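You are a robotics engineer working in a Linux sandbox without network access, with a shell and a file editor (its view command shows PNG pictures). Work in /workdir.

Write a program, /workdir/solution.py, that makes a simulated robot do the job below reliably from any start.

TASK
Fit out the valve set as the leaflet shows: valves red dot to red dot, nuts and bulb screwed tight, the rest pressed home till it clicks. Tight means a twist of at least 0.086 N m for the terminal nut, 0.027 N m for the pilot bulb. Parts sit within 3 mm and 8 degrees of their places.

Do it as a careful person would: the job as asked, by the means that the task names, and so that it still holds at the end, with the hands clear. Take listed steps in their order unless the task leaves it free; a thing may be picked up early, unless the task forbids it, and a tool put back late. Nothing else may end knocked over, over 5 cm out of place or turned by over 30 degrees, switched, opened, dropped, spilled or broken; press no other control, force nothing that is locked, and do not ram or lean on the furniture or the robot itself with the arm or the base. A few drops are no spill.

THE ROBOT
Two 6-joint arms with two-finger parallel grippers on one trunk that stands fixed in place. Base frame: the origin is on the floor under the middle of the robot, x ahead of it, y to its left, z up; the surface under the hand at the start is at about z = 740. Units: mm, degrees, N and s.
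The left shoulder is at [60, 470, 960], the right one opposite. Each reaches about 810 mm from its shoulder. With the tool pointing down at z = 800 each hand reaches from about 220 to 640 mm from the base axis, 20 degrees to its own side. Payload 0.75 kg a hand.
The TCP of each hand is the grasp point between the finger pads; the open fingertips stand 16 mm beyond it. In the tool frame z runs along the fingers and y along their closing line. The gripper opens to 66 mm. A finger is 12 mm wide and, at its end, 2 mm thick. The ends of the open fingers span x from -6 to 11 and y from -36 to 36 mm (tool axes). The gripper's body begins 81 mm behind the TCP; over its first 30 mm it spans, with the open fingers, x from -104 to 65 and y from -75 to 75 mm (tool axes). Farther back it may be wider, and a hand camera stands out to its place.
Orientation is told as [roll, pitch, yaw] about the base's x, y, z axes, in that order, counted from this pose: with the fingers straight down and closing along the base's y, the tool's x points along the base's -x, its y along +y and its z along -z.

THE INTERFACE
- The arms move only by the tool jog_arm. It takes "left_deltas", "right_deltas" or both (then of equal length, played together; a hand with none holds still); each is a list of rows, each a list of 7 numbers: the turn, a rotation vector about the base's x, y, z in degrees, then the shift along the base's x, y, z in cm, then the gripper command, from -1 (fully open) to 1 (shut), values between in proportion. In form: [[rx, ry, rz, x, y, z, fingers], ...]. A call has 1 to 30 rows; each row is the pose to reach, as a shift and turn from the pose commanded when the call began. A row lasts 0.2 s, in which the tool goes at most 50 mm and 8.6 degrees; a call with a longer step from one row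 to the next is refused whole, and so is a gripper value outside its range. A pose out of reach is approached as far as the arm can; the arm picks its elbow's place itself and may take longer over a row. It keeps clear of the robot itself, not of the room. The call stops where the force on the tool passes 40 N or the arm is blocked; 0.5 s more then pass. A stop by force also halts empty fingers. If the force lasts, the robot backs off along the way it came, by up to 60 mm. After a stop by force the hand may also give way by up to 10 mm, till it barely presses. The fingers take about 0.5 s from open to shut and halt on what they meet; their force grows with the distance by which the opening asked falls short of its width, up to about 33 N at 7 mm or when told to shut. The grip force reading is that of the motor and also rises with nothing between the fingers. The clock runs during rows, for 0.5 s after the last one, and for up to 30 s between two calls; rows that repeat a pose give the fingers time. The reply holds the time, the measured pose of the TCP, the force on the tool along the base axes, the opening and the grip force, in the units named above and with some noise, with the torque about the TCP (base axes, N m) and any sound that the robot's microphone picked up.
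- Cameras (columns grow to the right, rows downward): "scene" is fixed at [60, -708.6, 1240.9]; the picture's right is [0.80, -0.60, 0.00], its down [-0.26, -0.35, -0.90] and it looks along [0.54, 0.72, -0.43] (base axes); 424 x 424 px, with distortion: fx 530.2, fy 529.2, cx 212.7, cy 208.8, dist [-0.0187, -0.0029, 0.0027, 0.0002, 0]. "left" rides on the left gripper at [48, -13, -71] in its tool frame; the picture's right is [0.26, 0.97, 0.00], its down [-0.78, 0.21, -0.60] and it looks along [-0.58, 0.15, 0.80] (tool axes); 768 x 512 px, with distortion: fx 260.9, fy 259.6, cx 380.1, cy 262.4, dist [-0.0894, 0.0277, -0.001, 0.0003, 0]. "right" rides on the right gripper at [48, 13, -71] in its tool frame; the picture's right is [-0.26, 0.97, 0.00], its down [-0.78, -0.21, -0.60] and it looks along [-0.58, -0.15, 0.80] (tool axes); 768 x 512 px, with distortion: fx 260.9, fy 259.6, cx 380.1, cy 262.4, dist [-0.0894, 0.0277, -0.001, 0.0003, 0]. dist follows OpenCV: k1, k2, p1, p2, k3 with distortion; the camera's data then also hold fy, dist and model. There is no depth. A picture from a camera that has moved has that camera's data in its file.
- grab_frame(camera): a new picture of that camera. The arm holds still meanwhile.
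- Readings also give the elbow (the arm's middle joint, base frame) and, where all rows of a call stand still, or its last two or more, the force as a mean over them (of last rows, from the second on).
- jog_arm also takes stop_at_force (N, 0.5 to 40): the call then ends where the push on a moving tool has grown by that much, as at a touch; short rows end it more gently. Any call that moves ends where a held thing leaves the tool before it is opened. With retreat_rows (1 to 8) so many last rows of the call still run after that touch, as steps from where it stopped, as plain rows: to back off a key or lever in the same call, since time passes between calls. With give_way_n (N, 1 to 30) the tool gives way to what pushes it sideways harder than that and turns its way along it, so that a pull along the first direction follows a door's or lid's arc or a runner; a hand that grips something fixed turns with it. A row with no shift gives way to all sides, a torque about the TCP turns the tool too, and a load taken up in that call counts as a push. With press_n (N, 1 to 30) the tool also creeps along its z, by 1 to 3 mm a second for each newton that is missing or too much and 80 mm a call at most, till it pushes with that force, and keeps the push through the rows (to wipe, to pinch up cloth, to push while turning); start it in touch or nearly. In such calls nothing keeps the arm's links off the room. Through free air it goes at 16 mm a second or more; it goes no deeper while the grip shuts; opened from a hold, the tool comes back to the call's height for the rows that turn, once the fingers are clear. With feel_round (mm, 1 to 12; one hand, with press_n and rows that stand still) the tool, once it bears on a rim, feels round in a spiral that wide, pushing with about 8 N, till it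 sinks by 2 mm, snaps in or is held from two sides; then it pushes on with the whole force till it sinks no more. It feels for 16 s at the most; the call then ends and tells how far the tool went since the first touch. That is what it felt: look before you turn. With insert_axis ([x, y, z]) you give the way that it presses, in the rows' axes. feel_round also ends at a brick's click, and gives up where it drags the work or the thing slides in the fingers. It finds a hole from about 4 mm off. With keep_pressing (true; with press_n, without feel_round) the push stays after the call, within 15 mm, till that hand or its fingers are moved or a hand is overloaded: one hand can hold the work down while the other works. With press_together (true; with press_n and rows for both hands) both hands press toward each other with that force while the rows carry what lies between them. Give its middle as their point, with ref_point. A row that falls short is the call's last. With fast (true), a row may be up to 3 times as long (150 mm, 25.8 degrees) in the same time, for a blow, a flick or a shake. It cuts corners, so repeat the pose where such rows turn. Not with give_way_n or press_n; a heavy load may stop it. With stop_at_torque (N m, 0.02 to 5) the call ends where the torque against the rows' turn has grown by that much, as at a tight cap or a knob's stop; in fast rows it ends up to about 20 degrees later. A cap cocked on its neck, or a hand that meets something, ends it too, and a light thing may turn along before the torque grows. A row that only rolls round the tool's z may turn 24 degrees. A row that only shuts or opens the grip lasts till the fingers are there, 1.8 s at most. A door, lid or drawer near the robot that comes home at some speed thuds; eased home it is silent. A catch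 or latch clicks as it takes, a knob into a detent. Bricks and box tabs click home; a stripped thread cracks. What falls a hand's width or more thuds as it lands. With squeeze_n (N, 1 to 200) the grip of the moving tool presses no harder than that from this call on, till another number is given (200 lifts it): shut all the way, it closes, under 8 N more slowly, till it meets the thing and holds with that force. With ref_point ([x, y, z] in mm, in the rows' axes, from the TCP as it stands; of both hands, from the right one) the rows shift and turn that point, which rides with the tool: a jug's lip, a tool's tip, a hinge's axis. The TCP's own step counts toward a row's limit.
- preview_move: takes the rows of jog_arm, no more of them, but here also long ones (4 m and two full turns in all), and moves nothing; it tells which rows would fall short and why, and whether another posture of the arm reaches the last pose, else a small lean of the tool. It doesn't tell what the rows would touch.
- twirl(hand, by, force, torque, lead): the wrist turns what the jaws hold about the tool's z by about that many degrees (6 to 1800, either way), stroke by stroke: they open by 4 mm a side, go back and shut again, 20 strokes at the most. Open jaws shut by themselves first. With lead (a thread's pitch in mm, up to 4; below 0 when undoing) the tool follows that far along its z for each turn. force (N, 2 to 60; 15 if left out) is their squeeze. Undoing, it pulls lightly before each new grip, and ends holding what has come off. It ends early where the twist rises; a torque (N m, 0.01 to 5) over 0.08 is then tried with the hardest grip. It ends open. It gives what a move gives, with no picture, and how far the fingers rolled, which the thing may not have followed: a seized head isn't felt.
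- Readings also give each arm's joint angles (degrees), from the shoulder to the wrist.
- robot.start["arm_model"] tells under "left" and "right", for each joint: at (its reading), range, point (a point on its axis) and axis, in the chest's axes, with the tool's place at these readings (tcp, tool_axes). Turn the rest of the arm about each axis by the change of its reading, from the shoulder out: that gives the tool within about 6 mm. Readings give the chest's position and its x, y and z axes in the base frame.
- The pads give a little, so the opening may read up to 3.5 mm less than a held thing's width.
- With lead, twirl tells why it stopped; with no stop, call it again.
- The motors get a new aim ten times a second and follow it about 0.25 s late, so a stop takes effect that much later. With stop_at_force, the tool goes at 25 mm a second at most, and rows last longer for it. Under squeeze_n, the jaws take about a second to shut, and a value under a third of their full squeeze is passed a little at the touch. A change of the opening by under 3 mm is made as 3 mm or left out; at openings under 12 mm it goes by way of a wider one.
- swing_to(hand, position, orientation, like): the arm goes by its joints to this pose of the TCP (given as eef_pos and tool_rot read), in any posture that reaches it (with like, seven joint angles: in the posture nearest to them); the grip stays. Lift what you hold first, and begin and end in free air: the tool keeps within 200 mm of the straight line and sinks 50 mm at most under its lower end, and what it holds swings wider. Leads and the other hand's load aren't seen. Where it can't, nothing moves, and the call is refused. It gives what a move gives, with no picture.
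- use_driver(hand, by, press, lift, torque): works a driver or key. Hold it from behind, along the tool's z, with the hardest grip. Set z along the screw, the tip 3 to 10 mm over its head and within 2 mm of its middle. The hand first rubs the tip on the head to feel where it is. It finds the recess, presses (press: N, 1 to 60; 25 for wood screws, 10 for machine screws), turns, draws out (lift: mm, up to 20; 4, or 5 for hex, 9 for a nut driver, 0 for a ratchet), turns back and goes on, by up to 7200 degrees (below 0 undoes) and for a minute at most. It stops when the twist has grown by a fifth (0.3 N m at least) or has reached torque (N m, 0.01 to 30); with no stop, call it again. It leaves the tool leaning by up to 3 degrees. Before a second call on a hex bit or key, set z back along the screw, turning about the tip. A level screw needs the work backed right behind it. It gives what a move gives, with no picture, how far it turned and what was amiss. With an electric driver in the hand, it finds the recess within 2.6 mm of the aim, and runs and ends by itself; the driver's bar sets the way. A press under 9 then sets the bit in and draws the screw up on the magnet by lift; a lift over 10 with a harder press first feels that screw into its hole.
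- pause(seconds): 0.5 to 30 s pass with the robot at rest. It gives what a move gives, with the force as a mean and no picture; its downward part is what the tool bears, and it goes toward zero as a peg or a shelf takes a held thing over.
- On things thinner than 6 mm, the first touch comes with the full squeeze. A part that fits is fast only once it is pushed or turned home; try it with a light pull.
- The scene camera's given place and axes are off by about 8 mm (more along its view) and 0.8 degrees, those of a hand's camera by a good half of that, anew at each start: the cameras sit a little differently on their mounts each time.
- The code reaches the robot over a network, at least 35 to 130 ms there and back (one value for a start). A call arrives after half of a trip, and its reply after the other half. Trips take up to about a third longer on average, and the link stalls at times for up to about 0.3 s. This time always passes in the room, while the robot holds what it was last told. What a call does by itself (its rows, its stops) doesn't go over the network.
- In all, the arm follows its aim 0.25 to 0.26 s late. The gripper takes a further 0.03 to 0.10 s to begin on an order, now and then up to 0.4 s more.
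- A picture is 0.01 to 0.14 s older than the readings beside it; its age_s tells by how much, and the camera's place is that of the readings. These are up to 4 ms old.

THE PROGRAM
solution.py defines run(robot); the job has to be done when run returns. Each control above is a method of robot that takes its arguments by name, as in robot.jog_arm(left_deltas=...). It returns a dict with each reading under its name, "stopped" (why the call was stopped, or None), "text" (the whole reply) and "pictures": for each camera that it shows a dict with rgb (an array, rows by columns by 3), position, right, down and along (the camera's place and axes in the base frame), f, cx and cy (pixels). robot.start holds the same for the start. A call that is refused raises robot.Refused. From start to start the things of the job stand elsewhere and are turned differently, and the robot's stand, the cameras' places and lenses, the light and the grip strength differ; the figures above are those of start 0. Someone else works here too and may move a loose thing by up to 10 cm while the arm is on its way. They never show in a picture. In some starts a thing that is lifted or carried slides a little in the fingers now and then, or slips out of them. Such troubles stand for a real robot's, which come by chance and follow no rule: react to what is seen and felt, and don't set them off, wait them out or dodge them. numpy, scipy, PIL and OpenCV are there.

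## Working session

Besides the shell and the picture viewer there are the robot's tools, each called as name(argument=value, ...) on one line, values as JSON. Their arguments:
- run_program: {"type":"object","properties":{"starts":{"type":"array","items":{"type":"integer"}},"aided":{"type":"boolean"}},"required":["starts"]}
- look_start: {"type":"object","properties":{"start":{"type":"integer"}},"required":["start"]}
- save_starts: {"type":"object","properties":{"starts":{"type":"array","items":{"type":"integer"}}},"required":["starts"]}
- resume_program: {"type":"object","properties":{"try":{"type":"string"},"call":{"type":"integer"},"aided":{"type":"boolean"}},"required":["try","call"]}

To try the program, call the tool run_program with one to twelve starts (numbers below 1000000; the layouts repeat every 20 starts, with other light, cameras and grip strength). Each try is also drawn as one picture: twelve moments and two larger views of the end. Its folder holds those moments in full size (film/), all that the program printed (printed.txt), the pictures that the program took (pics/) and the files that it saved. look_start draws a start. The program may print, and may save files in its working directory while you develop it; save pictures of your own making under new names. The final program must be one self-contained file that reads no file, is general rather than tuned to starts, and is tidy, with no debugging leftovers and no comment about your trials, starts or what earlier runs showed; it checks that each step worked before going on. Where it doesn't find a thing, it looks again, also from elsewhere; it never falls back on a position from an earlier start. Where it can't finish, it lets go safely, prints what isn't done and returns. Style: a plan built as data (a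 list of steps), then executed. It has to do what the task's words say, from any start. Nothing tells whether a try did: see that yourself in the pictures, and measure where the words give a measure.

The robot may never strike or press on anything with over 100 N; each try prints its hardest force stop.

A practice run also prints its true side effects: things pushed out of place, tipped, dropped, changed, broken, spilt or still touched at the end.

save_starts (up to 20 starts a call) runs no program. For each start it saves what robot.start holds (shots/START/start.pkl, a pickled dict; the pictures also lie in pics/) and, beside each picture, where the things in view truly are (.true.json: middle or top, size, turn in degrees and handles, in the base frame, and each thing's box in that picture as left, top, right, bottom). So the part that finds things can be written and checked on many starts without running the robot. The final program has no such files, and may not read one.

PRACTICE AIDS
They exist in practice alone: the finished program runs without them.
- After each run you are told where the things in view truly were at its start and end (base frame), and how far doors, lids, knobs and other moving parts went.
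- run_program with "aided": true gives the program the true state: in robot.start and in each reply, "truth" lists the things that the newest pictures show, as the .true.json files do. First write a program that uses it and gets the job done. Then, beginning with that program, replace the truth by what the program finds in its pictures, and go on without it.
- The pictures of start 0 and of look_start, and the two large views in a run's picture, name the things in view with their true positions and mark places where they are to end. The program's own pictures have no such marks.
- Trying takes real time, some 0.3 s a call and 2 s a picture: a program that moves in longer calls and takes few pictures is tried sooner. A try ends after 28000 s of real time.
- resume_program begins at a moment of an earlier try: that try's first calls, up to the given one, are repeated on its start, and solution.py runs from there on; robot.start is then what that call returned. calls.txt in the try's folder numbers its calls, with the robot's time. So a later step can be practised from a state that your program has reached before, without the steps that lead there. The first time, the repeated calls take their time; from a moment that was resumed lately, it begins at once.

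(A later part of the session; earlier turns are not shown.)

View /workdir/m1.png

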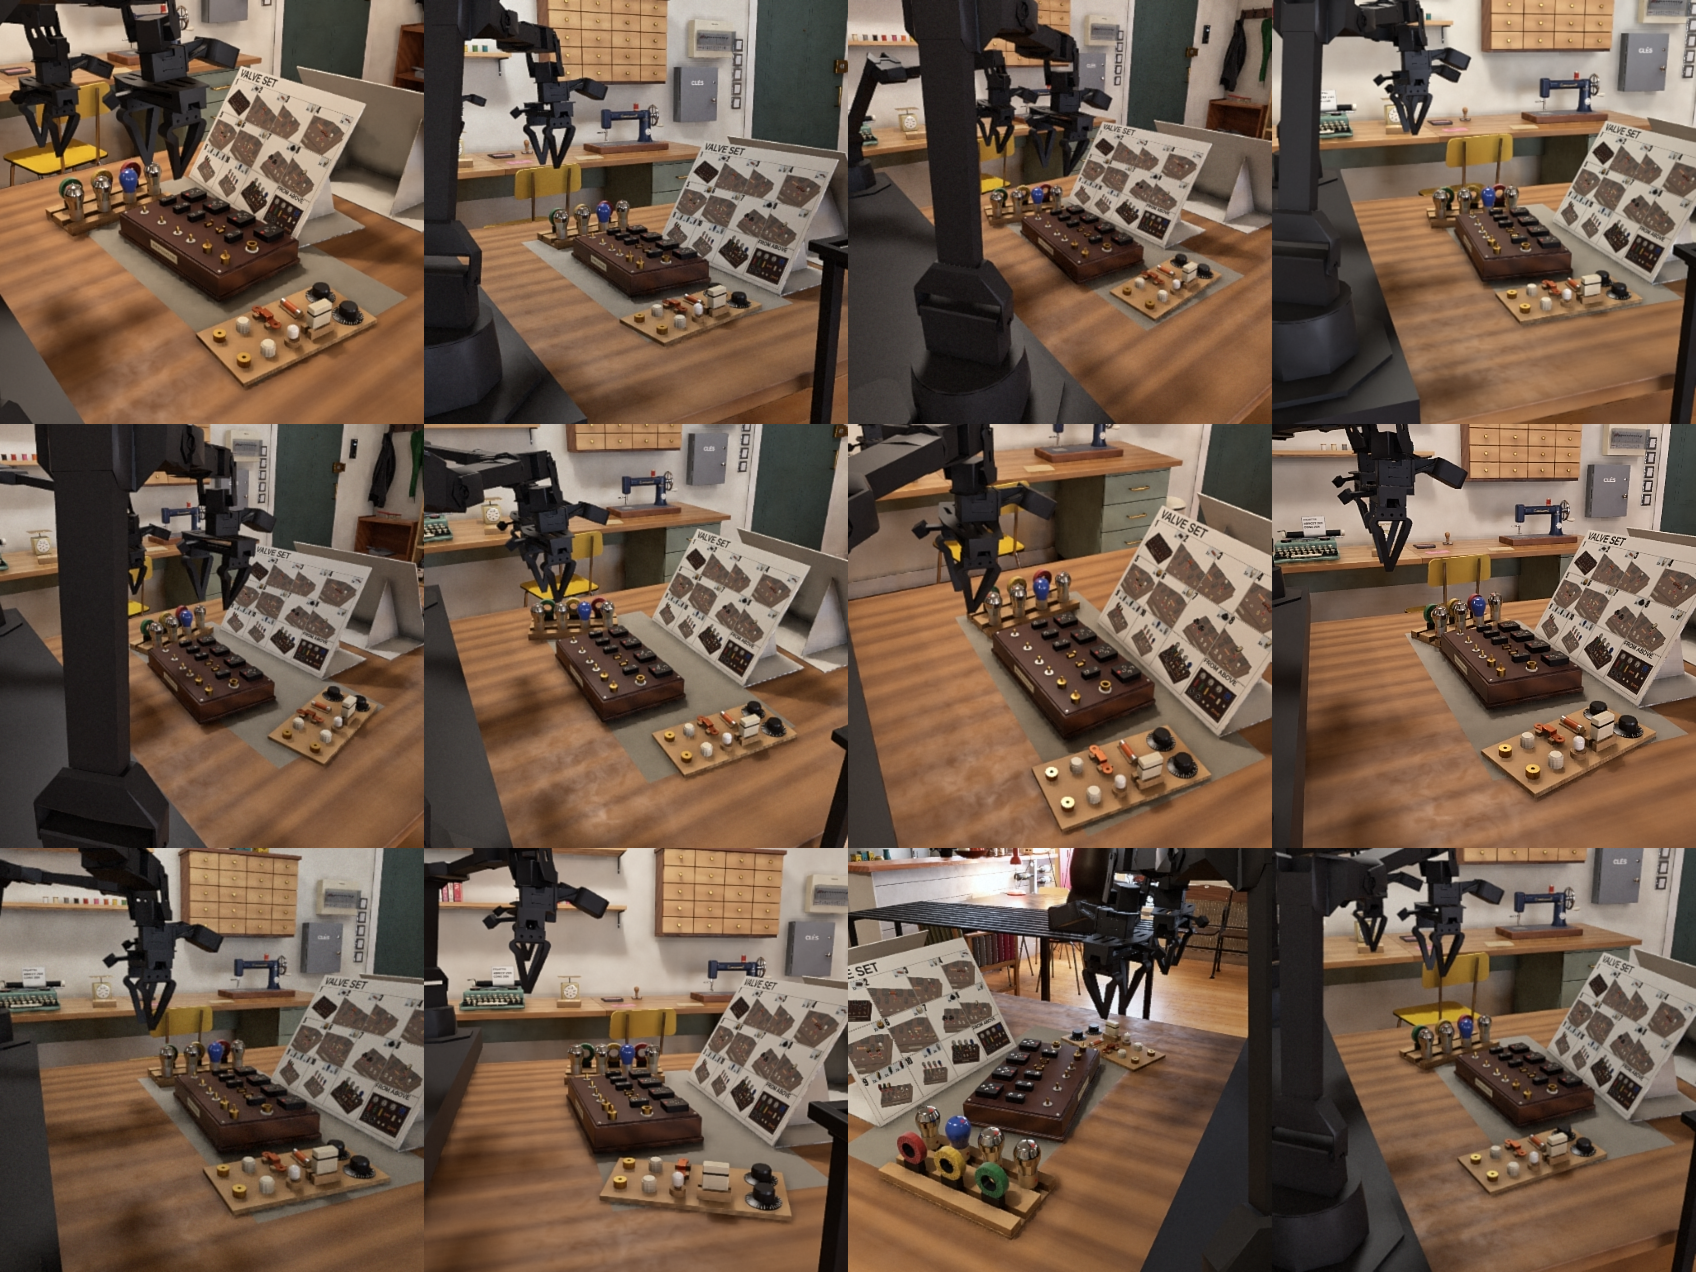

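View /workdir/m2.png

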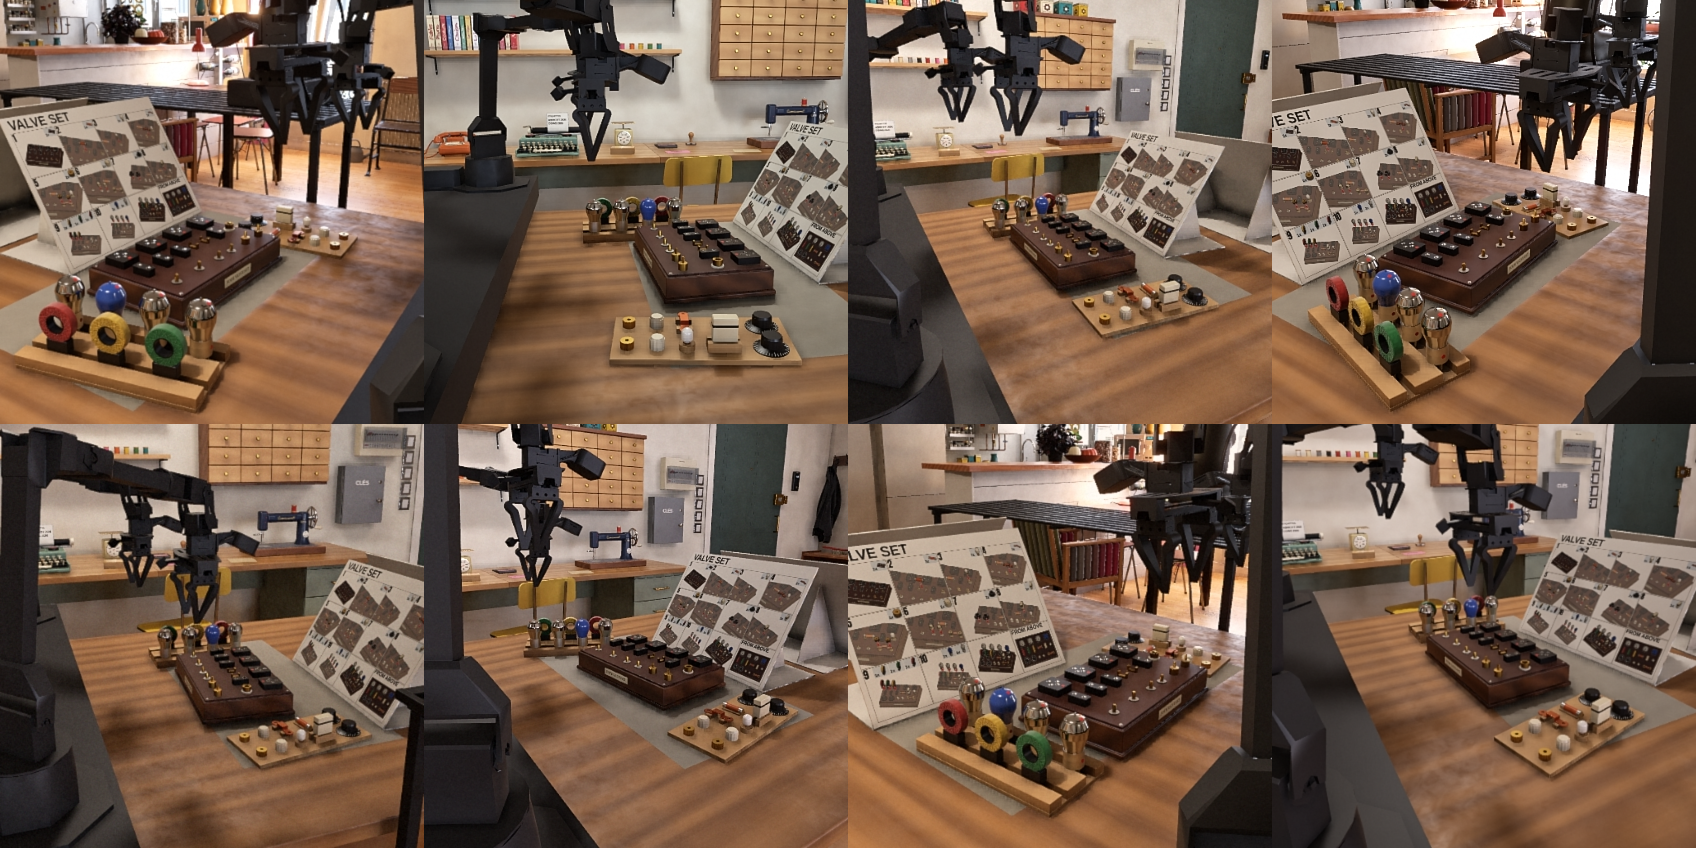

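```bash
mkdir -p /workdir/dev && cd /workdir && cat > dev/geo.py <<'E'
import numpy as np, json, cv2, pickle
from scipy.spatial.transform import Rotation as Rot
def cam_of(d):
    R=np.array([d['right'],d['down'],d['along']],float).T
    U,_,V=np.linalg.svd(R); R=U@V
    K=np.array([[d['f'],0,d['cx']],[0,d['fy'],d['cy']],[0,0,1.]])
    return np.array(d['position'],float),R,K,np.array(d['dist'],float)
def ray(d,u,v):
    p,R,K,D=cam_of(d)
    x=cv2.undistortPointsIter(np.array([[[u,v]]],float),K,D,None,None,(3,50,1e-9))[0,0]
    return p,R@np.array([x[0],x[1],1])
def onz(d,u,v,z):
    p,r=ray(d,u,v); return p+r*(z-p[2])/r[2]
E
python3 - <<'E'
import sys; sys.path.insert(0,'dev')
from geo import *
d=json.load(open('shots/0/pics/000_scene.json'))
print(onz(d,292,250,742))
l=json.load(open('shots/0/pics/000_left.json')); r=json.load(open('shots/0/pics/000_right.json'))
print(onz(l,420,375,742), onz(r,472,298,742))
def tri(a,b):
    A=np.zeros((3,3));B=np.zeros(3)
    for p,v in(a,b):
        v=v/np.linalg.norm(v);M=np.eye(3)-np.outer(v,v);A+=M;B+=M@p
    return np.linalg.solve(A,B)
print(tri(ray(d,365,104),ray(r,495,472)))
for s in range(20):
    st=pickle.load(open(f'shots/{s}/start.pkl','rb'))
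    print(s,st['left_eef_pos'],st['right_eef_pos'],st['chest position'],st['arm_model']['left']['point'][1],st['arm_model']['right']['point'][1],round(st['pictures']['left']['f']),round(st['pictures']['right']['f']), st['pictures']['left']['rgb'].shape, st['pictures']['left']['model'], st['pictures']['left']['dist'])
E
```

```text
[ 693.10050625 -104.34669725  742.        ]
[770.30492515 311.70856516 742.        ] [ 685.77171794 -106.44996319  742.        ]
[ 817.14819862 -133.65919709  992.30235512]
0 [337.0, 105.0, 970.2] [369.8, -193.4, 1019.9] [-0.0, -0.2, 960.0] [60.0, 470.0, 0.0] [60.0, -470.0, 0.0] 261 261 (512, 768, 3) radial [-0.0894  0.0277 -0.001   0.0003  0.    ]
1 [329.3, 711.8, 982.7] [328.4, -128.2, 1029.4] [-0.1, -0.0, 960.0] [60.0, 470.0, 0.0] [60.0, -470.0, 0.0] 261 261 (512, 768, 3) radial [-0.0894  0.0277 -0.001   0.0003  0.    ]
2 [349.4, 50.2, 1011.1] [348.8, -230.7, 1026.3] [-0.1, 0.0, 959.9] [60.0, 470.0, 0.0] [60.0, -470.0, 0.0] 261 261 (512, 768, 3) radial [-0.0894  0.0277 -0.001   0.0003  0.    ]
3 [324.8, 141.0, 1021.8] [268.9, -105.9, 1063.6] [-0.1, -0.0, 960.0] [60.0, 470.0, 0.0] [60.0, -470.0, 0.0] 261 261 (512, 768, 3) radial [-0.0894  0.0277 -0.001   0.0003  0.    ]
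4 [379.2, 174.8, 970.2] [364.8, -202.8, 1036.2] [-0.1, -0.0, 959.9] [60.0, 470.0, 0.0] [60.0, -470.0, 0.0] 261 261 (512, 768, 3) radial [-0.0894  0.0277 -0.001   0.0003  0.    ]
5 [370.6, 193.1, 996.3] [334.7, -110.1, 1023.2] [0.1, -0.1, 960.0] [60.0, 470.0, 0.0] [60.0, -470.0, 0.0] 261 261 (512, 768, 3) radial [-0.0894  0.0277 -0.001   0.0003  0.    ]
6 [327.1, 714.0, 996.9] [335.0, -110.1, 1028.8] [0.0, 0.1, 959.8] [60.0, 470.0, 0.0] [60.0, -470.0, 0.0] 261 261 (512, 768, 3) radial [-0.0894  0.0277 -0.001   0.0003  0.    ]
7 [325.1, 140.7, 1047.7] [321.8, -145.6, 1017.9] [0.0, -0.1, 960.1] [60.0, 470.0, 0.0] [60.0, -470.0, 0.0] 261 261 (512, 768, 3) radial [-0.0894  0.0277 -0.001   0.0003  0.    ]
8 [429.2, 244.6, 993.4] [336.6, -104.9, 970.1] [-0.1, 0.1, 960.1] [60.0, 470.0, 0.0] [60.0, -470.0, 0.0] 261 261 (512, 768, 3) radial [-0.0894  0.0277 -0.001   0.0003  0.    ]
9 [321.5, 147.1, 1062.7] [318.3, -153.3, 1025.4] [-0.1, -0.0, 959.9] [60.0, 470.0, 0.0] [60.0, -470.0, 0.0] 261 261 (512, 768, 3) radial [-0.0894  0.0277 -0.001   0.0003  0.    ]
10 [336.6, 106.2, 1005.1] [323.9, -140.8, 1017.3] [-0.0, -0.1, 960.1] [60.0, 470.0, 0.0] [60.0, -470.0, 0.0] 261 261 (512, 768, 3) radial [-0.0894  0.0277 -0.001   0.0003  0.    ]
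11 [263.9, 119.8, 1083.1] [314.0, -163.0, 1089.8] [-0.0, 0.0, 960.0] [60.0, 470.0, 0.0] [60.0, -470.0, 0.0] 261 261 (512, 768, 3) radial [-0.0894  0.0277 -0.001   0.0003  0.    ]
12 [338.2, 103.0, 1038.8] [359.0, -213.7, 1002.4] [-0.1, 0.0, 959.9] [60.0, 470.0, 0.0] [60.0, -470.0, 0.0] 261 261 (512, 768, 3) radial [-0.0894  0.0277 -0.001   0.0003  0.    ]
13 [317.0, 156.6, 1030.7] [324.5, -139.0, 1002.1] [-0.0, -0.1, 960.2] [60.0, 470.0, 0.0] [60.0, -470.0, 0.0] 261 261 (512, 768, 3) radial [-0.0894  0.0277 -0.001   0.0003  0.    ]
14 [275.1, 90.8, 1085.0] [307.4, -175.8, 1079.0] [0.1, -0.0, 959.9] [60.0, 470.0, 0.0] [60.0, -470.0, 0.0] 261 261 (512, 768, 3) radial [-0.0894  0.0277 -0.001   0.0003  0.    ]
15 [315.4, 160.9, 1027.3] [366.1, -200.7, 1039.8] [-0.0, 0.1, 960.1] [60.0, 470.0, 0.0] [60.0, -470.0, 0.0] 261 261 (512, 768, 3) radial [-0.0894  0.0277 -0.001   0.0003  0.    ]
16 [332.8, 119.3, 993.4] [361.5, -208.3, 995.8] [0.0, -0.2, 960.1] [60.0, 470.0, 0.0] [60.0, -470.0, 0.0] 261 261 (512, 768, 3) radial [-0.0894  0.0277 -0.001   0.0003  0.    ]
17 [374.2, 184.0, 970.5] [264.7, -116.0, 1072.5] [0.1, 0.0, 960.0] [60.0, 470.0, 0.0] [60.0, -470.0, 0.0] 261 261 (512, 768, 3) radial [-0.0894  0.0277 -0.001   0.0003  0.    ]
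18 [328.5, 129.9, 1021.3] [372.4, -187.7, 997.6] [0.1, -0.1, 960.0] [60.0, 470.0, 0.0] [60.0, -470.0, 0.0] 261 261 (512, 768, 3) radial [-0.0894  0.0277 -0.001   0.0003  0.    ]
19 [317.2, 157.9, 1082.5] [369.1, -194.5, 994.5] [-0.1, 0.0, 960.1] [60.0, 470.0, 0.0] [60.0, -470.0, 0.0] 261 261 (512, 768, 3) radial [-0.0894  0.0277 -0.001   0.0003  0.    ]
```

look_start(start=6)

```text
time: 0.0
left_eef_pos: [327.1, 714.0, 996.9]
left_tool_rot: [-1.0, 1.2, 0.1]
left_ft_force: [0.2, -0.1, 0.7]
left_wrist_torque: [0.0, 0.04, 0.04]
left_grip_width: 66.0
left_grasp_force: 0.0
left_joint angles: [-42.4, 2.7, 0.0, 99.0, -0.1, 80.0, -42.3]
left_elbow: [114.0, 519.0, 1256.9]
right_eef_pos: [335.0, -110.1, 1028.8]
right_tool_rot: [-1.0, 0.7, 0.2]
right_ft_force: [-0.1, 0.3, 0.0]
right_wrist_torque: [0.01, 0.01, 0.0]
right_grip_width: 66.0
right_grasp_force: 0.1
right_joint angles: [52.7, 19.8, 0.0, 69.0, 0.0, 92.5, 52.4]
right_elbow: [155.9, -345.1, 1222.0]
chest position: [0.0, 0.1, 959.8]
chest axes: [[1.0, -0.0002, 0.0], [0.0002, 1.0, 0.0], [0.0, 0.0, 1.0]]
pictures: runs/002_start6/pics/000_scene.png, runs/002_start6/pics/000_right.png, runs/002_start6/pics/000_left.png
```

```bash
cd /workdir && cat > dev/x_base.py <<'E'
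import numpy as np, json, cv2, pickle, os, time
from scipy.spatial.transform import Rotation as Rot
DOWN=np.diag([-1.,1,-1])
def rpy2R(r): return Rot.from_euler('xyz',r,degrees=True).as_matrix()@DOWN
LOG=[]
class Arm:
    def __init__(s,robot,side):
        s.robot=robot; s.side=side; s.last=robot.start
        s.p=np.array(robot.start[side+'_eef_pos']); s.R=rpy2R(robot.start[side+'_tool_rot']); s.g=-1.
    def meas(s):
        return np.array(s.last[s.side+'_eef_pos']), rpy2R(s.last[s.side+'_tool_rot'])
    def note(s,r,tag=''):
        s.last=r
        k=s.side
        print(tag,'t',r['time'],'cmd',s.p.round(1),'pos',r[k+'_eef_pos'],'rot',r[k+'_tool_rot'],'F',r[k+'_ft_force'],'T',r[k+'_wrist_torque'],'w',r[k+'_grip_width'],r[k+'_grasp_force'],'q',r[k+'_joint angles'],'stop',r['stopped'])
    def go(s,p,R=None,g=None,step=30,hold=0,**kw):
        p=np.array(p,float); R=s.R if R is None else R
        if g is not None: s.g=g
        rv=Rot.from_matrix(R@s.R.T).as_rotvec(degrees=True); d=p-s.p
        n=int(max(1,np.ceil(np.linalg.norm(d)/step),np.ceil(np.linalg.norm(rv)/7)))
        n=min(n,30-hold)
        rows=[list(rv*i/n)+list(d*i/n/10)+[s.g] for i in range(1,n+1)]
        rows+= [rows[-1]]*hold
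        r=s.robot.jog_arm(**{s.side+'_deltas':[[float(x) for x in q] for q in rows]},**kw)
        s.p=p; s.R=R
        s.note(r,'go')
        return r
    def snap(s,tag,cam=None):
        r=s.robot.grab_frame(camera=cam or s.side)
        pic=r['pictures'][cam or s.side]
        LOG.append(dict(tag=tag,pic=pic,read={k:v for k,v in s.last.items() if k!='pictures'},reply={k:v for k,v in r.items() if k!='pictures'},cmd=(s.p.copy(),s.R.copy()),side=s.side))
        return r
def dump():
    pickle.dump(LOG,open('log.pkl','wb'))
E
cat > dev/x1.py <<'E'
def run(robot):
    print(os.getcwd(), os.listdir('.'))
    L=Arm(robot,'left'); R=Arm(robot,'right')
    r=L.go([330,450,1000])
    print(r['text']); print(list(r.keys()), list(r['pictures'].keys()))
    r=R.snap('a'); print(r['text']); print(list(r.keys()))
    n=np.array([-0.885,-0.06,0.46])
    b0=np.array([690,-105,745.]); up=np.array([127,0,250.]); al=np.array([-0.07,0.9975,0])
    for (u,v) in [(200,0.6),(60,0.85),(160,0.85),(260,0.85),(360,0.85),(360,0.55),(260,0.55),(160,0.55),(60,0.55),(60,0.32),(160,0.32),(260,0.32),(360,0.32)]:
        c=b0+al*u+up*v
        d=130 if (u,v)==(200,0.6) else 45
        if u>250 and R.p[1]<100 and False: pass
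        R.go(c+n*d+[0,0,10],rpy2R([0,-50,4 if u<200 else 20]),hold=2)
        R.snap(f'leaf{u}_{v}')
    dump()
E
cat dev/x_base.py dev/x1.py > solution.py
```

```text
(no output)
```

run_program(starts=[0], aided=true)

```text
start 0: the program ran to its end; ended at 25 s after 28 calls; force stops 0; side effects: none; picture: runs/003_start0/film.png
truly, at the start (base frame, mm): valve set case middle [566.0, -2.0, 777.0], turned -86.0 degrees; copper strap middle [503.0, -246.0, 760.0], turned -94.0 degrees; silvered valve middle [473.0, 233.0, 791.0], turned -85.0 degrees; silvered valve middle [600.0, 244.0, 791.0], turned -85.0 degrees; silvered valve middle [409.0, 228.0, 791.0], turned -85.0 degrees; blue valve middle [536.0, 239.0, 791.0], turned -85.0 degrees; red coil middle [575.0, 300.0, 787.0], turned -85.0 degrees; green coil middle [425.0, 288.0, 787.0], turned -85.0 degrees; yellow coil middle [500.0, 294.0, 787.0], turned -85.0 degrees; plug-in condenser middle [549.0, -308.0, 773.0], turned -94.0 degrees; resistor cartridge middle [553.0, -250.0, 754.0], turned -94.0 degrees; tuning wheel middle [617.0, -250.0, 758.0], turned -94.0 degrees; tuning wheel middle [613.0, -310.0, 758.0], turned -94.0 degrees; small knob middle [464.0, -240.0, 756.0], turned -94.0 degrees; small knob middle [460.0, -299.0, 756.0], turned -94.0 degrees; terminal nut middle [423.0, -237.0, 753.0], turned -94.0 degrees
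truly, at the end (base frame, mm): valve set case middle [566.0, -2.0, 777.0], turned -86.0 degrees; copper strap middle [503.0, -246.0, 760.0], turned -94.0 degrees; silvered valve middle [473.0, 233.0, 791.0], turned -85.0 degrees; silvered valve middle [600.0, 244.0, 791.0], turned -85.0 degrees; silvered valve middle [409.0, 228.0, 791.0], turned -85.0 degrees; blue valve middle [536.0, 239.0, 791.0], turned -85.0 degrees; red coil middle [575.0, 300.0, 787.0], turned -85.0 degrees; green coil middle [425.0, 288.0, 787.0], turned -85.0 degrees; yellow coil middle [500.0, 294.0, 787.0], turned -85.0 degrees; plug-in condenser middle [549.0, -308.0, 773.0], turned -94.0 degrees; resistor cartridge middle [553.0, -250.0, 754.0], turned -94.0 degrees; tuning wheel middle [617.0, -250.0, 758.0], turned -94.0 degrees; tuning wheel middle [613.0, -310.0, 758.0], turned -94.0 degrees; small knob middle [464.0, -240.0, 756.0], turned -94.0 degrees; small knob middle [460.0, -299.0, 756.0], turned -94.0 degrees; terminal nut middle [423.0, -237.0, 753.0], turned -94.0 degrees
, 'truth', 'pictures']
go t 5.7 cmd [637.2  86.7 964.8] pos [548.8, -11.6, 975.5] rot [2.4, -32.3, 11.9] F [-3.2, -4.3, 0.5] T [0.08, 0.03, -0.01] w 66.0 0.0 q [48.0, 58.9, 0.0, 15.6, -16.7, 77.7, 34.9] stop None
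go t 7.0 cmd [753.9 -47.8 988.2] pos [584.1, -56.2, 983.1] rot [2.1, -32.4, 7.3] F [-1.2, -1.8, 0.9] T [0.04, -0.07, -0.05] w 66.0 0.0 q [43.1, 59.5, 0.0, 12.8, -16.7, 79.8, 34.0] stop None
go t 7.9 cmd [746.9  51.9 988.2] pos [584.1, -56.2, 982.7] rot [2.1, -32.3, 7.4] F [-1.6, -0.1, 1.6] T [0.04, -0.05, -0.03] w 66.0 0.1 q [43.1, 59.6, 0.0, 12.7, -16.7, 79.9, 34.0] stop None
go t 8.8 cmd [739.9 151.7 988.2] pos [584.2, -55.9, 982.6] rot [2.1, -32.4, 7.3] F [-2.0, -1.0, 0.9] T [0.08, -0.03, -0.01] w 66.0 0.1 q [43.2, 59.7, 0.0, 12.6, -16.7, 79.8, 34.1] stop None
go t 9.7 cmd [732.9 251.4 988.2] pos [584.0, -55.3, 981.8] rot [2.1, -32.4, 7.3] F [-1.0, -1.7, 1.2] T [0.08, -0.02, 0.02] w 66.0 0.0 q [43.2, 59.8, 0.0, 12.6, -16.7, 79.8, 34.1] stop None
go t 11.5 cmd [694.8 251.4 913.2] pos [542.6, -55.5, 895.0] rot [1.2, -31.6, 8.1] F [7.4, 7.6, -1.0] T [-0.03, 0.06, 0.02] w 66.0 0.2 q [46.2, 45.3, 0.0, 56.9, -22.4, 53.5, 47.3] stop None
go t 13.4 cmd [701.8 151.7 913.2] pos [548.1, -151.6, 900.2] rot [1.8, -31.8, 7.7] F [5.7, 4.8, -1.6] T [0.0, 0.01, -0.08] w 66.0 0.0 q [37.8, 31.9, 0.0, 80.3, -21.2, 40.8, 42.4] stop None
go t 15.3 cmd [708.8  51.9 913.2] pos [554.8, -249.8, 904.1] rot [1.7, -32.3, -7.8] F [6.9, 3.6, -0.4] T [0.02, 0.06, 0.07] w 66.0 0.0 q [30.5, 25.3, 0.0, 91.0, -28.6, 39.9, 56.0] stop None
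go t 17.2 cmd [715.8 -47.8 913.2] pos [561.7, -350.2, 906.4] rot [2.3, -32.3, -8.6] F [5.3, 3.0, -1.4] T [-0.05, 0.04, -0.05] w 66.0 0.1 q [17.9, 19.2, 0.0, 100.5, -22.5, 31.9, 42.0] stop None
go t 18.9 cmd [686.6 -47.8 855.7] pos [534.3, -354.0, 861.9] rot [2.8, -33.5, -9.0] F [1.1, -0.1, 2.1] T [-0.04, 0.05, -0.03] w 66.0 0.0 q [18.8, 19.5, 0.0, 111.0, -35.2, 21.7, 56.6] stop None
go t 20.8 cmd [679.6  51.9 855.7] pos [523.0, -256.4, 854.9] rot [2.1, -32.9, -8.5] F [-4.0, -3.1, 1.0] T [0.05, -0.02, 0.09] w 66.0 0.1 q [32.0, 25.2, 0.0, 102.6, -39.2, 30.8, 70.2] stop None
go t 22.6 cmd [672.6 151.7 855.7] pos [517.9, -157.4, 853.9] rot [2.3, -32.6, 7.1] F [-4.4, -4.0, 0.3] T [0.05, -0.03, -0.01] w 66.0 0.1 q [39.6, 31.1, 0.0, 92.0, -29.7, 30.9, 54.0] stop None
go t 24.6 cmd [665.6 251.4 855.7] pos [511.6, -56.9, 851.1] rot [1.6, -32.6, 8.1] F [-5.3, -6.4, 0.8] T [0.0, -0.03, 0.12] w 66.0 0.0 q [48.6, 43.0, 0.0, 70.4, -28.5, 43.4, 56.9] stop None
```

```bash
cd /workdir/runs/003_start0; ls -la . pics | head -70; cat printed.txt | cut -c1-400 | head -70; cat calls.txt | head
```

```text
.:
total 17188
drwxr-xr-x 4 agent agent     4096 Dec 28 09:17 .
drwxr-xr-x 4 agent agent     4096 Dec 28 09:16 ..
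-rw-r--r-- 1 agent agent      525 Jan  1  1970 calls.txt
drwxr-xr-x 2 agent agent     4096 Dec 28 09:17 film
-rw-r--r-- 1 agent agent   947346 Jan  1  1970 film.png
-rw-r--r-- 1 agent agent 16619775 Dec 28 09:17 log.pkl
drwxr-xr-x 2 agent agent     4096 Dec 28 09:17 pics
-rw-r--r-- 1 agent agent     3968 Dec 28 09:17 printed.txt
-rw-r--r-- 1 agent agent     2521 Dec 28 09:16 solution.py

pics:
total 9292
drwxr-xr-x 2 agent agent   4096 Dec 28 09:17 .
drwxr-xr-x 4 agent agent   4096 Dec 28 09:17 ..
-rw-r--r-- 1 agent agent    271 Jan  1  1970 000_left.json
-rw-r--r-- 1 agent agent 602313 Jan  1  1970 000_left.png
-rw-r--r-- 1 agent agent    275 Jan  1  1970 000_right.json
-rw-r--r-- 1 agent agent 556001 Jan  1  1970 000_right.png
-rw-r--r-- 1 agent agent    274 Jan  1  1970 000_scene.json
-rw-r--r-- 1 agent agent 265657 Jan  1  1970 000_scene.png
-rw-r--r-- 1 agent agent    276 Jan  1  1970 002_right.json
-rw-r--r-- 1 agent agent 552455 Jan  1  1970 002_right.png
-rw-r--r-- 1 agent agent    274 Jan  1  1970 005_right.json
-rw-r--r-- 1 agent agent 584766 Jan  1  1970 005_right.png
-rw-r--r-- 1 agent agent    274 Jan  1  1970 007_right.json
-rw-r--r-- 1 agent agent 581520 Jan  1  1970 007_right.png
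-rw-r--r-- 1 agent agent    273 Jan  1  1970 009_right.json
-rw-r--r-- 1 agent agent 577112 Jan  1  1970 009_right.png
-rw-r--r-- 1 agent agent    274 Jan  1  1970 011_right.json
-rw-r--r-- 1 agent agent 582395 Jan  1  1970 011_right.png
-rw-r--r-- 1 agent agent    274 Jan  1  1970 013_right.json
-rw-r--r-- 1 agent agent 578490 Jan  1  1970 013_right.png
-rw-r--r-- 1 agent agent    271 Jan  1  1970 016_right.json
-rw-r--r-- 1 agent agent 579348 Jan  1  1970 016_right.png
-rw-r--r-- 1 agent agent    274 Jan  1  1970 018_right.json
-rw-r--r-- 1 agent agent 572914 Jan  1  1970 018_right.png
-rw-r--r-- 1 agent agent    275 Jan  1  1970 020_right.json
-rw-r--r-- 1 agent agent 572258 Jan  1  1970 020_right.png
-rw-r--r-- 1 agent agent    275 Jan  1  1970 023_right.json
-rw-r--r-- 1 agent agent 556408 Jan  1  1970 023_right.png
-rw-r--r-- 1 agent agent    273 Jan  1  1970 025_right.json
-rw-r--r-- 1 agent agent 560844 Jan  1  1970 025_right.png
-rw-r--r-- 1 agent agent    275 Jan  1  1970 027_right.json
-rw-r--r-- 1 agent agent 558017 Jan  1  1970 027_right.png
-rw-r--r-- 1 agent agent    274 Jan  1  1970 030_right.json
-rw-r--r-- 1 agent agent 566257 Jan  1  1970 030_right.png
-rw-r--r-- 1 agent agent    273 Jan  1  1970 032_right.json
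-rw-r--r-- 1 agent agent 565245 Jan  1  1970 032_right.png
/workdir/runs/003_start0 ['.link', 'solution.py', 'printed.txt', 'pics']
go t 3.0 cmd [ 330.  450. 1000.] pos [332.5, 448.1, 1004.8] rot [0.0, 0.8, -0.1] F [3.8, -0.5, 0.2] T [0.02, -0.08, 0.06] w 66.0 0.1 q [4.6, -14.5, 0.0, 116.2, 0.1, 79.1, 4.4] stop None
time: 3.0
left_eef_pos: [332.5, 448.1, 1004.8]
left_tool_rot: [0.0, 0.8, -0.1]
left_ft_force: [3.8, -0.5, 0.2]
left_wrist_torque: [0.02, -0.08, 0.06]
left_grip_width: 66.0
left_grasp_force: 0.1
left_joint angles: [4.6, -14.5, 0.0, 116.2, 0.1, 79.1, 4.4]
left_elbow: [42.0, 470.9, 1265.1]
right_eef_pos: [369.5, -193.4, 1019.8]
right_tool_rot: [-0.8, 1.1, 0.2]
right_ft_force: [-0.2, 0.5, -1.2]
right_wrist_torque: [-0.02, -0.08, -0.03]
right_grip_width: 66.0
right_grasp_force: 0.1
right_joint angles: [41.7, 12.0, 0.0, 82.2, 0.1, 87.2, 41.5]
right_elbow: [150.1, -390.1, 1241.0]
left joints allow a turn about the tool's z of: [180.0, -170.0]
chest position: [-0.0, -0.2, 960.0]
chest axes: [[1.0, 0.0, 0.0], [0.0, 1.0, 0.0], [0.0, 0.0, 1.0]]
['stopped', 'text', 'time', 'left_eef_pos', 'left_tool_rot', 'left_ft_force', 'left_wrist_torque', 'left_grip_width', 'left_grasp_force', 'left_joint angles', 'left_elbow', 'right_eef_pos', 'right_tool_rot', 'right_ft_force', 'right_wrist_torque', 'right_grip_width', 'right_grasp_force', 'right_joint angles', 'right_elbow', "left joints allow a turn about the tool's z of", 'chest position', 'chest
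taken
['stopped', 'text', 'taken', 'truth', 'pictures']
go t 5.7 cmd [637.2  86.7 964.8] pos [548.8, -11.6, 975.5] rot [2.4, -32.3, 11.9] F [-3.2, -4.3, 0.5] T [0.08, 0.03, -0.01] w 66.0 0.0 q [48.0, 58.9, 0.0, 15.6, -16.7, 77.7, 34.9] stop None
go t 7.0 cmd [753.9 -47.8 988.2] pos [584.1, -56.2, 983.1] rot [2.1, -32.4, 7.3] F [-1.2, -1.8, 0.9] T [0.04, -0.07, -0.05] w 66.0 0.0 q [43.1, 59.5, 0.0, 12.8, -16.7, 79.8, 34.0] stop None
go t 7.9 cmd [746.9  51.9 988.2] pos [584.1, -56.2, 982.7] rot [2.1, -32.3, 7.4] F [-1.6, -0.1, 1.6] T [0.04, -0.05, -0.03] w 66.0 0.1 q [43.1, 59.6, 0.0, 12.7, -16.7, 79.9, 34.0] stop None
go t 8.8 cmd [739.9 151.7 988.2] pos [584.2, -55.9, 982.6] rot [2.1, -32.4, 7.3] F [-2.0, -1.0, 0.9] T [0.08, -0.03, -0.01] w 66.0 0.1 q [43.2, 59.7, 0.0, 12.6, -16.7, 79.8, 34.1] stop None
go t 9.7 cmd [732.9 251.4 988.2] pos [584.0, -55.3, 981.8] rot [2.1, -32.4, 7.3] F [-1.0, -1.7, 1.2] T [0.08, -0.02, 0.02] w 66.0 0.0 q [43.2, 59.8, 0.0, 12.6, -16.7, 79.8, 34.1] stop None
go t 11.5 cmd [694.8 251.4 913.2] pos [542.6, -55.5, 895.0] rot [1.2, -31.6, 8.1] F [7.4, 7.6, -1.0] T [-0.03, 0.06, 0.02] w 66.0 0.2 q [46.2, 45.3, 0.0, 56.9, -22.4, 53.5, 47.3] stop None
go t 13.4 cmd [701.8 151.7 913.2] pos [548.1, -151.6, 900.2] rot [1.8, -31.8, 7.7] F [5.7, 4.8, -1.6] T [0.0, 0.01, -0.08] w 66.0 0.0 q [37.8, 31.9, 0.0, 80.3, -21.2, 40.8, 42.4] stop None
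go t 15.3 cmd [708.8  51.9 913.2] pos [554.8, -249.8, 904.1] rot [1.7, -32.3, -7.8] F [6.9, 3.6, -0.4] T [0.02, 0.06, 0.07] w 66.0 0.0 q [30.5, 25.3, 0.0, 91.0, -28.6, 39.9, 56.0] stop None
go t 17.2 cmd [715.8 -47.8 913.2] pos [561.7, -350.2, 906.4] rot [2.3, -32.3, -8.6] F [5.3, 3.0, -1.4] T [-0.05, 0.04, -0.05] w 66.0 0.1 q [17.9, 19.2, 0.0, 100.5, -22.5, 31.9, 42.0] stop None
go t 18.9 cmd [686.6 -47.8 855.7] pos [534.3, -354.0, 861.9] rot [2.8, -33.5, -9.0] F [1.1, -0.1, 2.1] T [-0.04, 0.05, -0.03] w 66.0 0.0 q [18.8, 19.5, 0.0, 111.0, -35.2, 21.7, 56.6] stop None
go t 20.8 cmd [679.6  51.9 855.7] pos [523.0, -256.4, 854.9] rot [2.1, -32.9, -8.5] F [-4.0, -3.1, 1.0] T [0.05, -0.02, 0.09] w 66.0 0.1 q [32.0, 25.2, 0.0, 102.6, -39.2, 30.8, 70.2] stop None
go t 22.6 cmd [672.6 151.7 855.7] pos [517.9, -157.4, 853.9] rot [2.3, -32.6, 7.1] F [-4.4, -4.0, 0.3] T [0.05, -0.03, -0.01] w 66.0 0.1 q [39.6, 31.1, 0.0, 92.0, -29.7, 30.9, 54.0] stop None
go t 24.6 cmd [665.6 251.4 855.7] pos [511.6, -56.9, 851.1] rot [1.6, -32.6, 8.1] F [-5.3, -6.4, 0.8] T [0.0, -0.03, 0.12] w 66.0 0.0 q [48.6, 43.0, 0.0, 70.4, -28.5, 43.4, 56.9] stop None
1 3.0 s jog_arm
2 3.1 s grab_frame
3 5.7 s jog_arm
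4 5.8 s grab_frame
5 7.0 s jog_arm
6 7.1 s grab_frame
7 7.9 s jog_arm
8 8.0 s grab_frame
9 8.8 s jog_arm
10 8.9 s grab_frame
```

View /workdir/runs/003_start0/film.png

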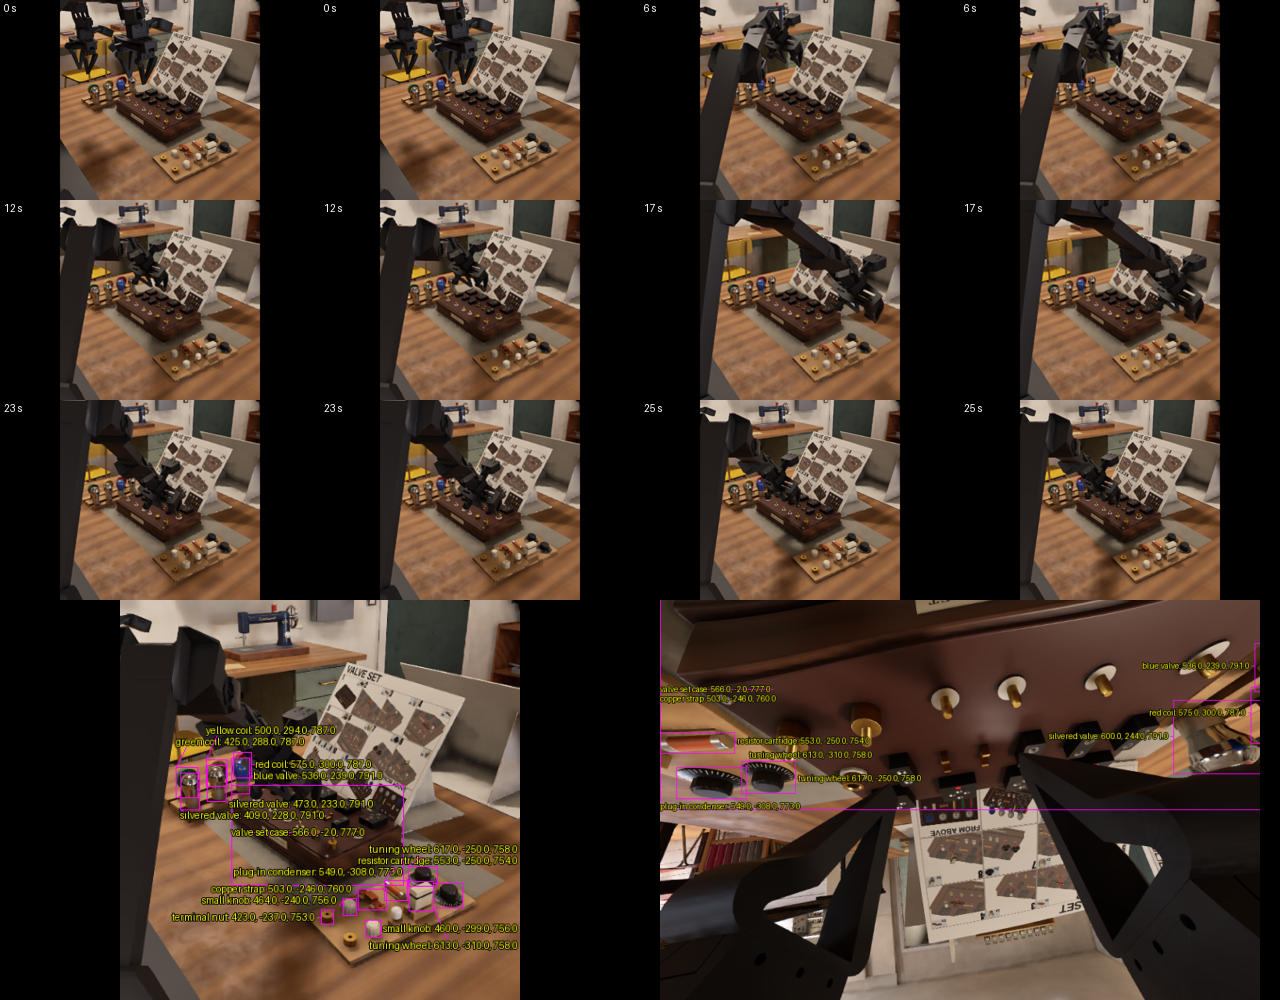

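```bash
cd /workdir; python3 - <<'E'
from PIL import Image
for n in ['007','016']:
    im=Image.open(f'runs/003_start0/pics/{n}_right.png').rotate(180).resize((1536,1024),Image.LANCZOS); im.save(f'v_{n}.png')
E
```

```text
(no output)
```

View /workdir/v_016.png

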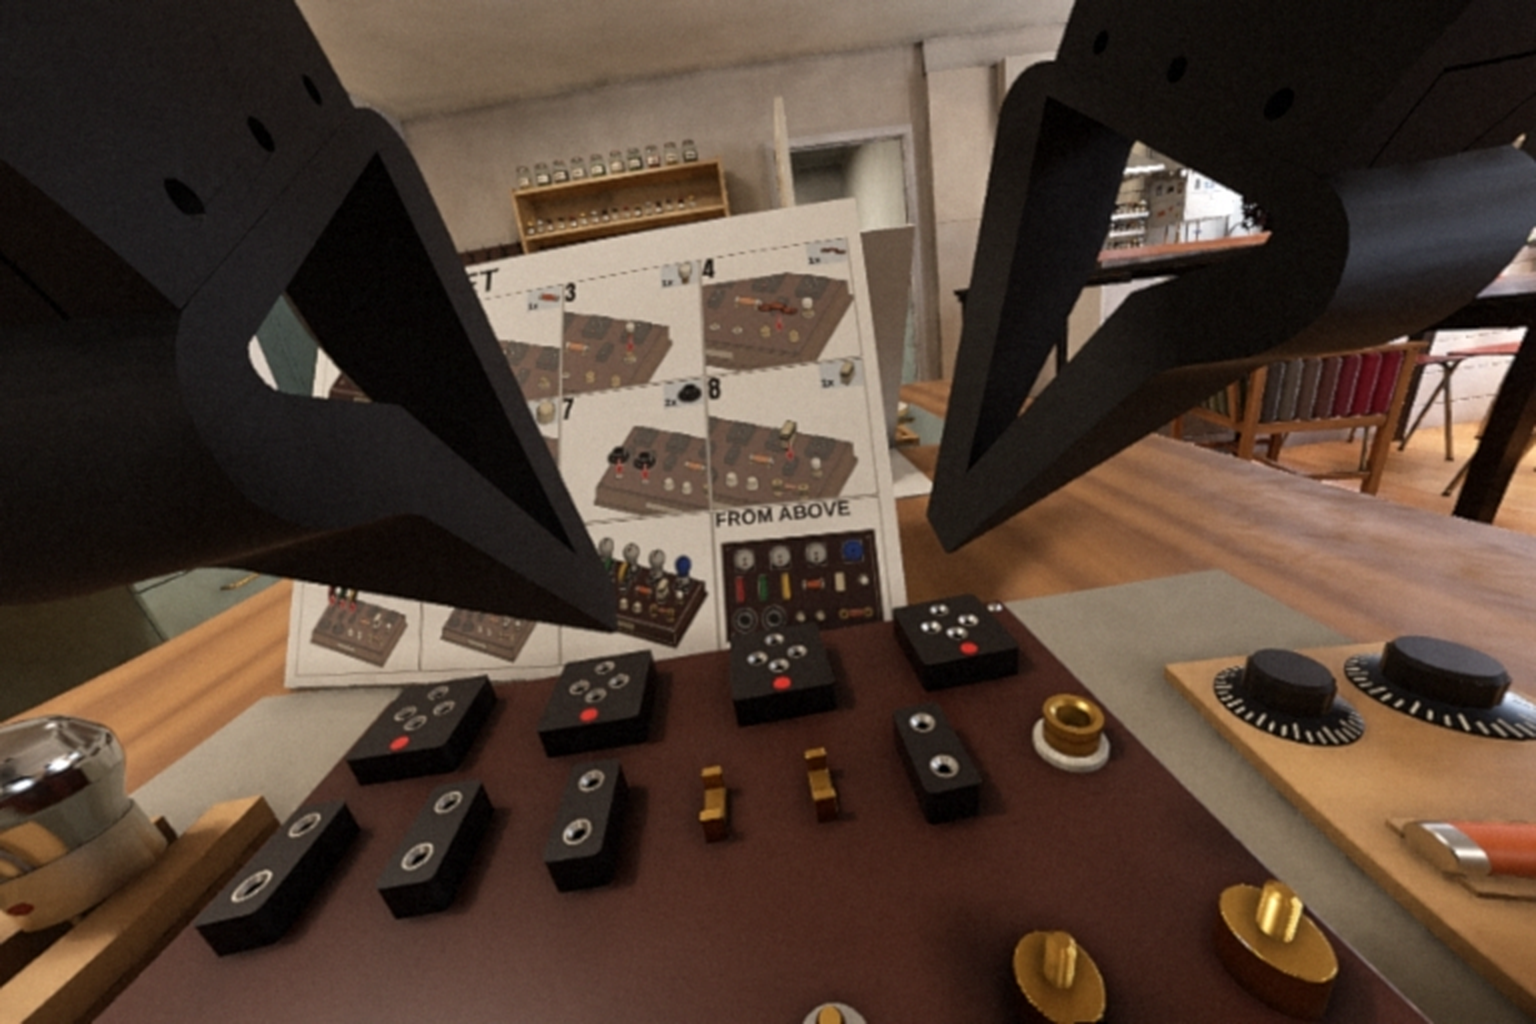

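```bash
cd /workdir && cat > dev/kin0.py <<'E'
import numpy as np, pickle
from scipy.spatial.transform import Rotation as Rot
np.set_printoptions(precision=3,suppress=True,linewidth=200)
def fk(m,q):
    R=np.eye(3); t=np.zeros(3); pts=[];axs=[]
    for j in range(7):
        a=np.array(m['axis'][j]); p=np.array(m['point'][j])
        pts.append(R@p+t); axs.append(R@a)
        if np.linalg.norm(a)<.5: continue
        Rj=Rot.from_rotvec(a/np.linalg.norm(a)*np.radians(q[j]-m['at'][j])).as_matrix()
        t=R@(p-Rj@p)+t; R=R@Rj
    return R@np.array(m['tcp'])+t, R@np.array(m['tool_axes']).T, np.array(pts), np.array(axs)
for s in (0,1):
  st=pickle.load(open(f'shots/{s}/start.pkl','rb'))
  for side in('left','right'):
    p,R,pts,axs=fk(st['arm_model'][side],[0]*7)
    print(side,p,'\n',R,'\n',np.c_[pts,axs])
log=pickle.load(open('runs/003_start0/log.pkl','rb'))
st=pickle.load(open(f'shots/0/start.pkl','rb'))
for e in log:
    r=e['read']; p,R,_,_=fk(st['arm_model']['right'],r['right_joint angles'])
    print(p+[0,0,960]-r['right_eef_pos'])
print(log[3]['read']['text']); print(log[3]['read'].keys()); print(log[3]['read']['truth'][:2]); print(log[3]['reply']['truth'][:2])
E
python3 dev/kin0.py
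```

```text
left [119.562 470.022 799.739] 
 [[ 1.     0.001 -0.001]
 [-0.001  1.     0.   ]
 [ 0.001  0.     1.   ]] 
 [[ 60.    470.    -48.      0.      0.     -1.   ]
 [ 60.    470.      0.     -0.      1.      0.   ]
 [ 60.    470.      0.      0.      0.      0.   ]
 [119.565 470.039 300.031  -0.      1.     -0.   ]
 [119.643 469.977 500.058  -0.      0.     -1.   ]
 [119.646 470.006 599.985  -0.      1.      0.   ]
 [119.617 469.987 704.713  -0.     -0.     -1.   ]]
right [ 119.484 -469.968  799.778] 
 [[ 1.    -0.001 -0.001]
 [ 0.001  1.    -0.   ]
 [ 0.001  0.     1.   ]] 
 [[  60.    -470.     -48.1      0.       0.       1.   ]
 [  60.    -470.       0.       0.       1.       0.   ]
 [  60.    -470.       0.       0.       0.       0.   ]
 [ 119.523 -470.052  300.01     0.       1.      -0.   ]
 [ 119.551 -470.051  500.046    0.      -0.       1.   ]
 [ 119.568 -470.018  600.027   -0.       1.       0.   ]
 [ 119.59  -470.014  704.755   -0.      -0.       1.   ]]
left [119.356 469.971 799.851] 
 [[ 1.     0.001 -0.001]
 [-0.001  1.    -0.   ]
 [ 0.001  0.     1.   ]] 
 [[ 60.    470.    -48.      0.      0.     -1.   ]
 [ 60.    470.     -0.      0.      1.      0.   ]
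 [ 60.    470.     -0.      0.      0.      0.   ]
 [119.49  470.02  300.002   0.      1.      0.   ]
 [119.493 469.969 499.995   0.      0.     -1.   ]
 [119.421 469.984 600.08    0.      1.      0.   ]
 [119.446 469.967 704.819   0.      0.     -1.   ]]
right [ 119.392 -469.994  799.73 ] 
 [[ 1.    -0.001 -0.001]
 [ 0.001  1.    -0.   ]
 [ 0.001  0.     1.   ]] 
 [[  60.    -470.     -48.1      0.       0.       1.   ]
 [  60.    -470.       0.       0.       1.       0.   ]
 [  60.    -470.       0.       0.       0.       0.   ]
 [ 119.567 -470.044  300.009    0.       1.       0.   ]
 [ 119.559 -469.997  499.995    0.       0.       1.   ]
 [ 119.555 -469.973  599.988   -0.       1.       0.   ]
 [ 119.547 -469.956  704.711   -0.      -0.       1.   ]]
[ 0.144 -0.023 -0.017]
[-0.261  0.329 -0.101]
[ 0.49  -0.299  0.451]
[ 0.404 -0.403  0.186]
[-0.077  0.556 -0.058]
[ 0.151 -0.018 -0.42 ]
[-0.156  0.13   0.089]
[-0.132  0.34  -0.123]
[0.401 0.262 0.009]
[ 0.334 -0.119 -0.035]
[-0.159  0.403 -0.239]
[ 0.131 -0.497 -0.465]
[0.022 0.217 0.152]
[0.184 0.25  0.222]
time: 7.9
left_eef_pos: [331.5, 448.1, 1004.8]
left_tool_rot: [0.0, 0.9, -0.1]
left_ft_force: [3.3, -0.6, 1.4]
left_wrist_torque: [0.05, -0.02, 0.06]
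left_grip_width: 66.0
left_grasp_force: 0.1
left_joint angles: [4.5, -14.7, 0.0, 116.4, 0.1, 79.2, 4.3]
left_elbow: [42.0, 470.9, 1265.1]
right_eef_pos: [584.1, -56.2, 982.7]
right_tool_rot: [2.1, -32.3, 7.4]
right_ft_force: [-1.6, -0.1, 1.6]
right_wrist_torque: [0.04, -0.05, -0.03]
right_grip_width: 66.0
right_grasp_force: 0.1
right_joint angles: [43.1, 59.6, 0.0, 12.7, -16.7, 79.9, 34.0]
right_elbow: [271.1, -272.2, 1060.1]
right hand out of reach, approached as far as the arm can: row 1 (row 1: the arm is stretched; short by 24.0 mm and 0.0 degrees)
right joints allow a turn about the tool's z of: [140.0, -210.0]
chest position: [-0.0, -0.2, 960.0]
chest axes: [[1.0, 0.0, 0.0], [0.0, 1.0, 0.0], [0.0, 0.0, 1.0]]
dict_keys(['stopped', 'text', 'time', 'left_eef_pos', 'left_tool_rot', 'left_ft_force', 'left_wrist_torque', 'left_grip_width', 'left_grasp_force', 'left_joint angles', 'left_elbow', 'right_eef_pos', 'right_tool_rot', 'right_ft_force', 'right_wrist_torque', 'right_grip_width', 'right_grasp_force', 'right_joint angles', 'right_elbow', 'right hand out of reach, approached as far as the arm can', "right joints allow a turn about the tool's z of", 'chest position', 'chest axes', 'truth'])
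[{'name': 'valve set case', 'centre': [566.0, -2.0, 777.0], 'size': [308.0, 198.0, 75.0], 'yaw': -86.0, 'tilt': 0, 'foot_top_z': [740.0, 815.0]}, {'name': 'copper strap', 'centre': [503.0, -246.0, 760.0], 'size': [62.0, 16.0, 9.0], 'yaw': -94.0, 'tilt': 0, 'foot_top_z': [756.0, 765.0]}]
[{'name': 'valve set case', 'centre': [566.0, -2.0, 777.0], 'size': [308.0, 198.0, 75.0], 'yaw': -86.0, 'tilt': 0, 'foot_top_z': [740.0, 815.0]}, {'name': 'copper strap', 'centre': [503.0, -246.0, 760.0], 'size': [62.0, 16.0, 9.0], 'yaw': -94.0, 'tilt': 0, 'foot_top_z': [756.0, 765.0]}]
```

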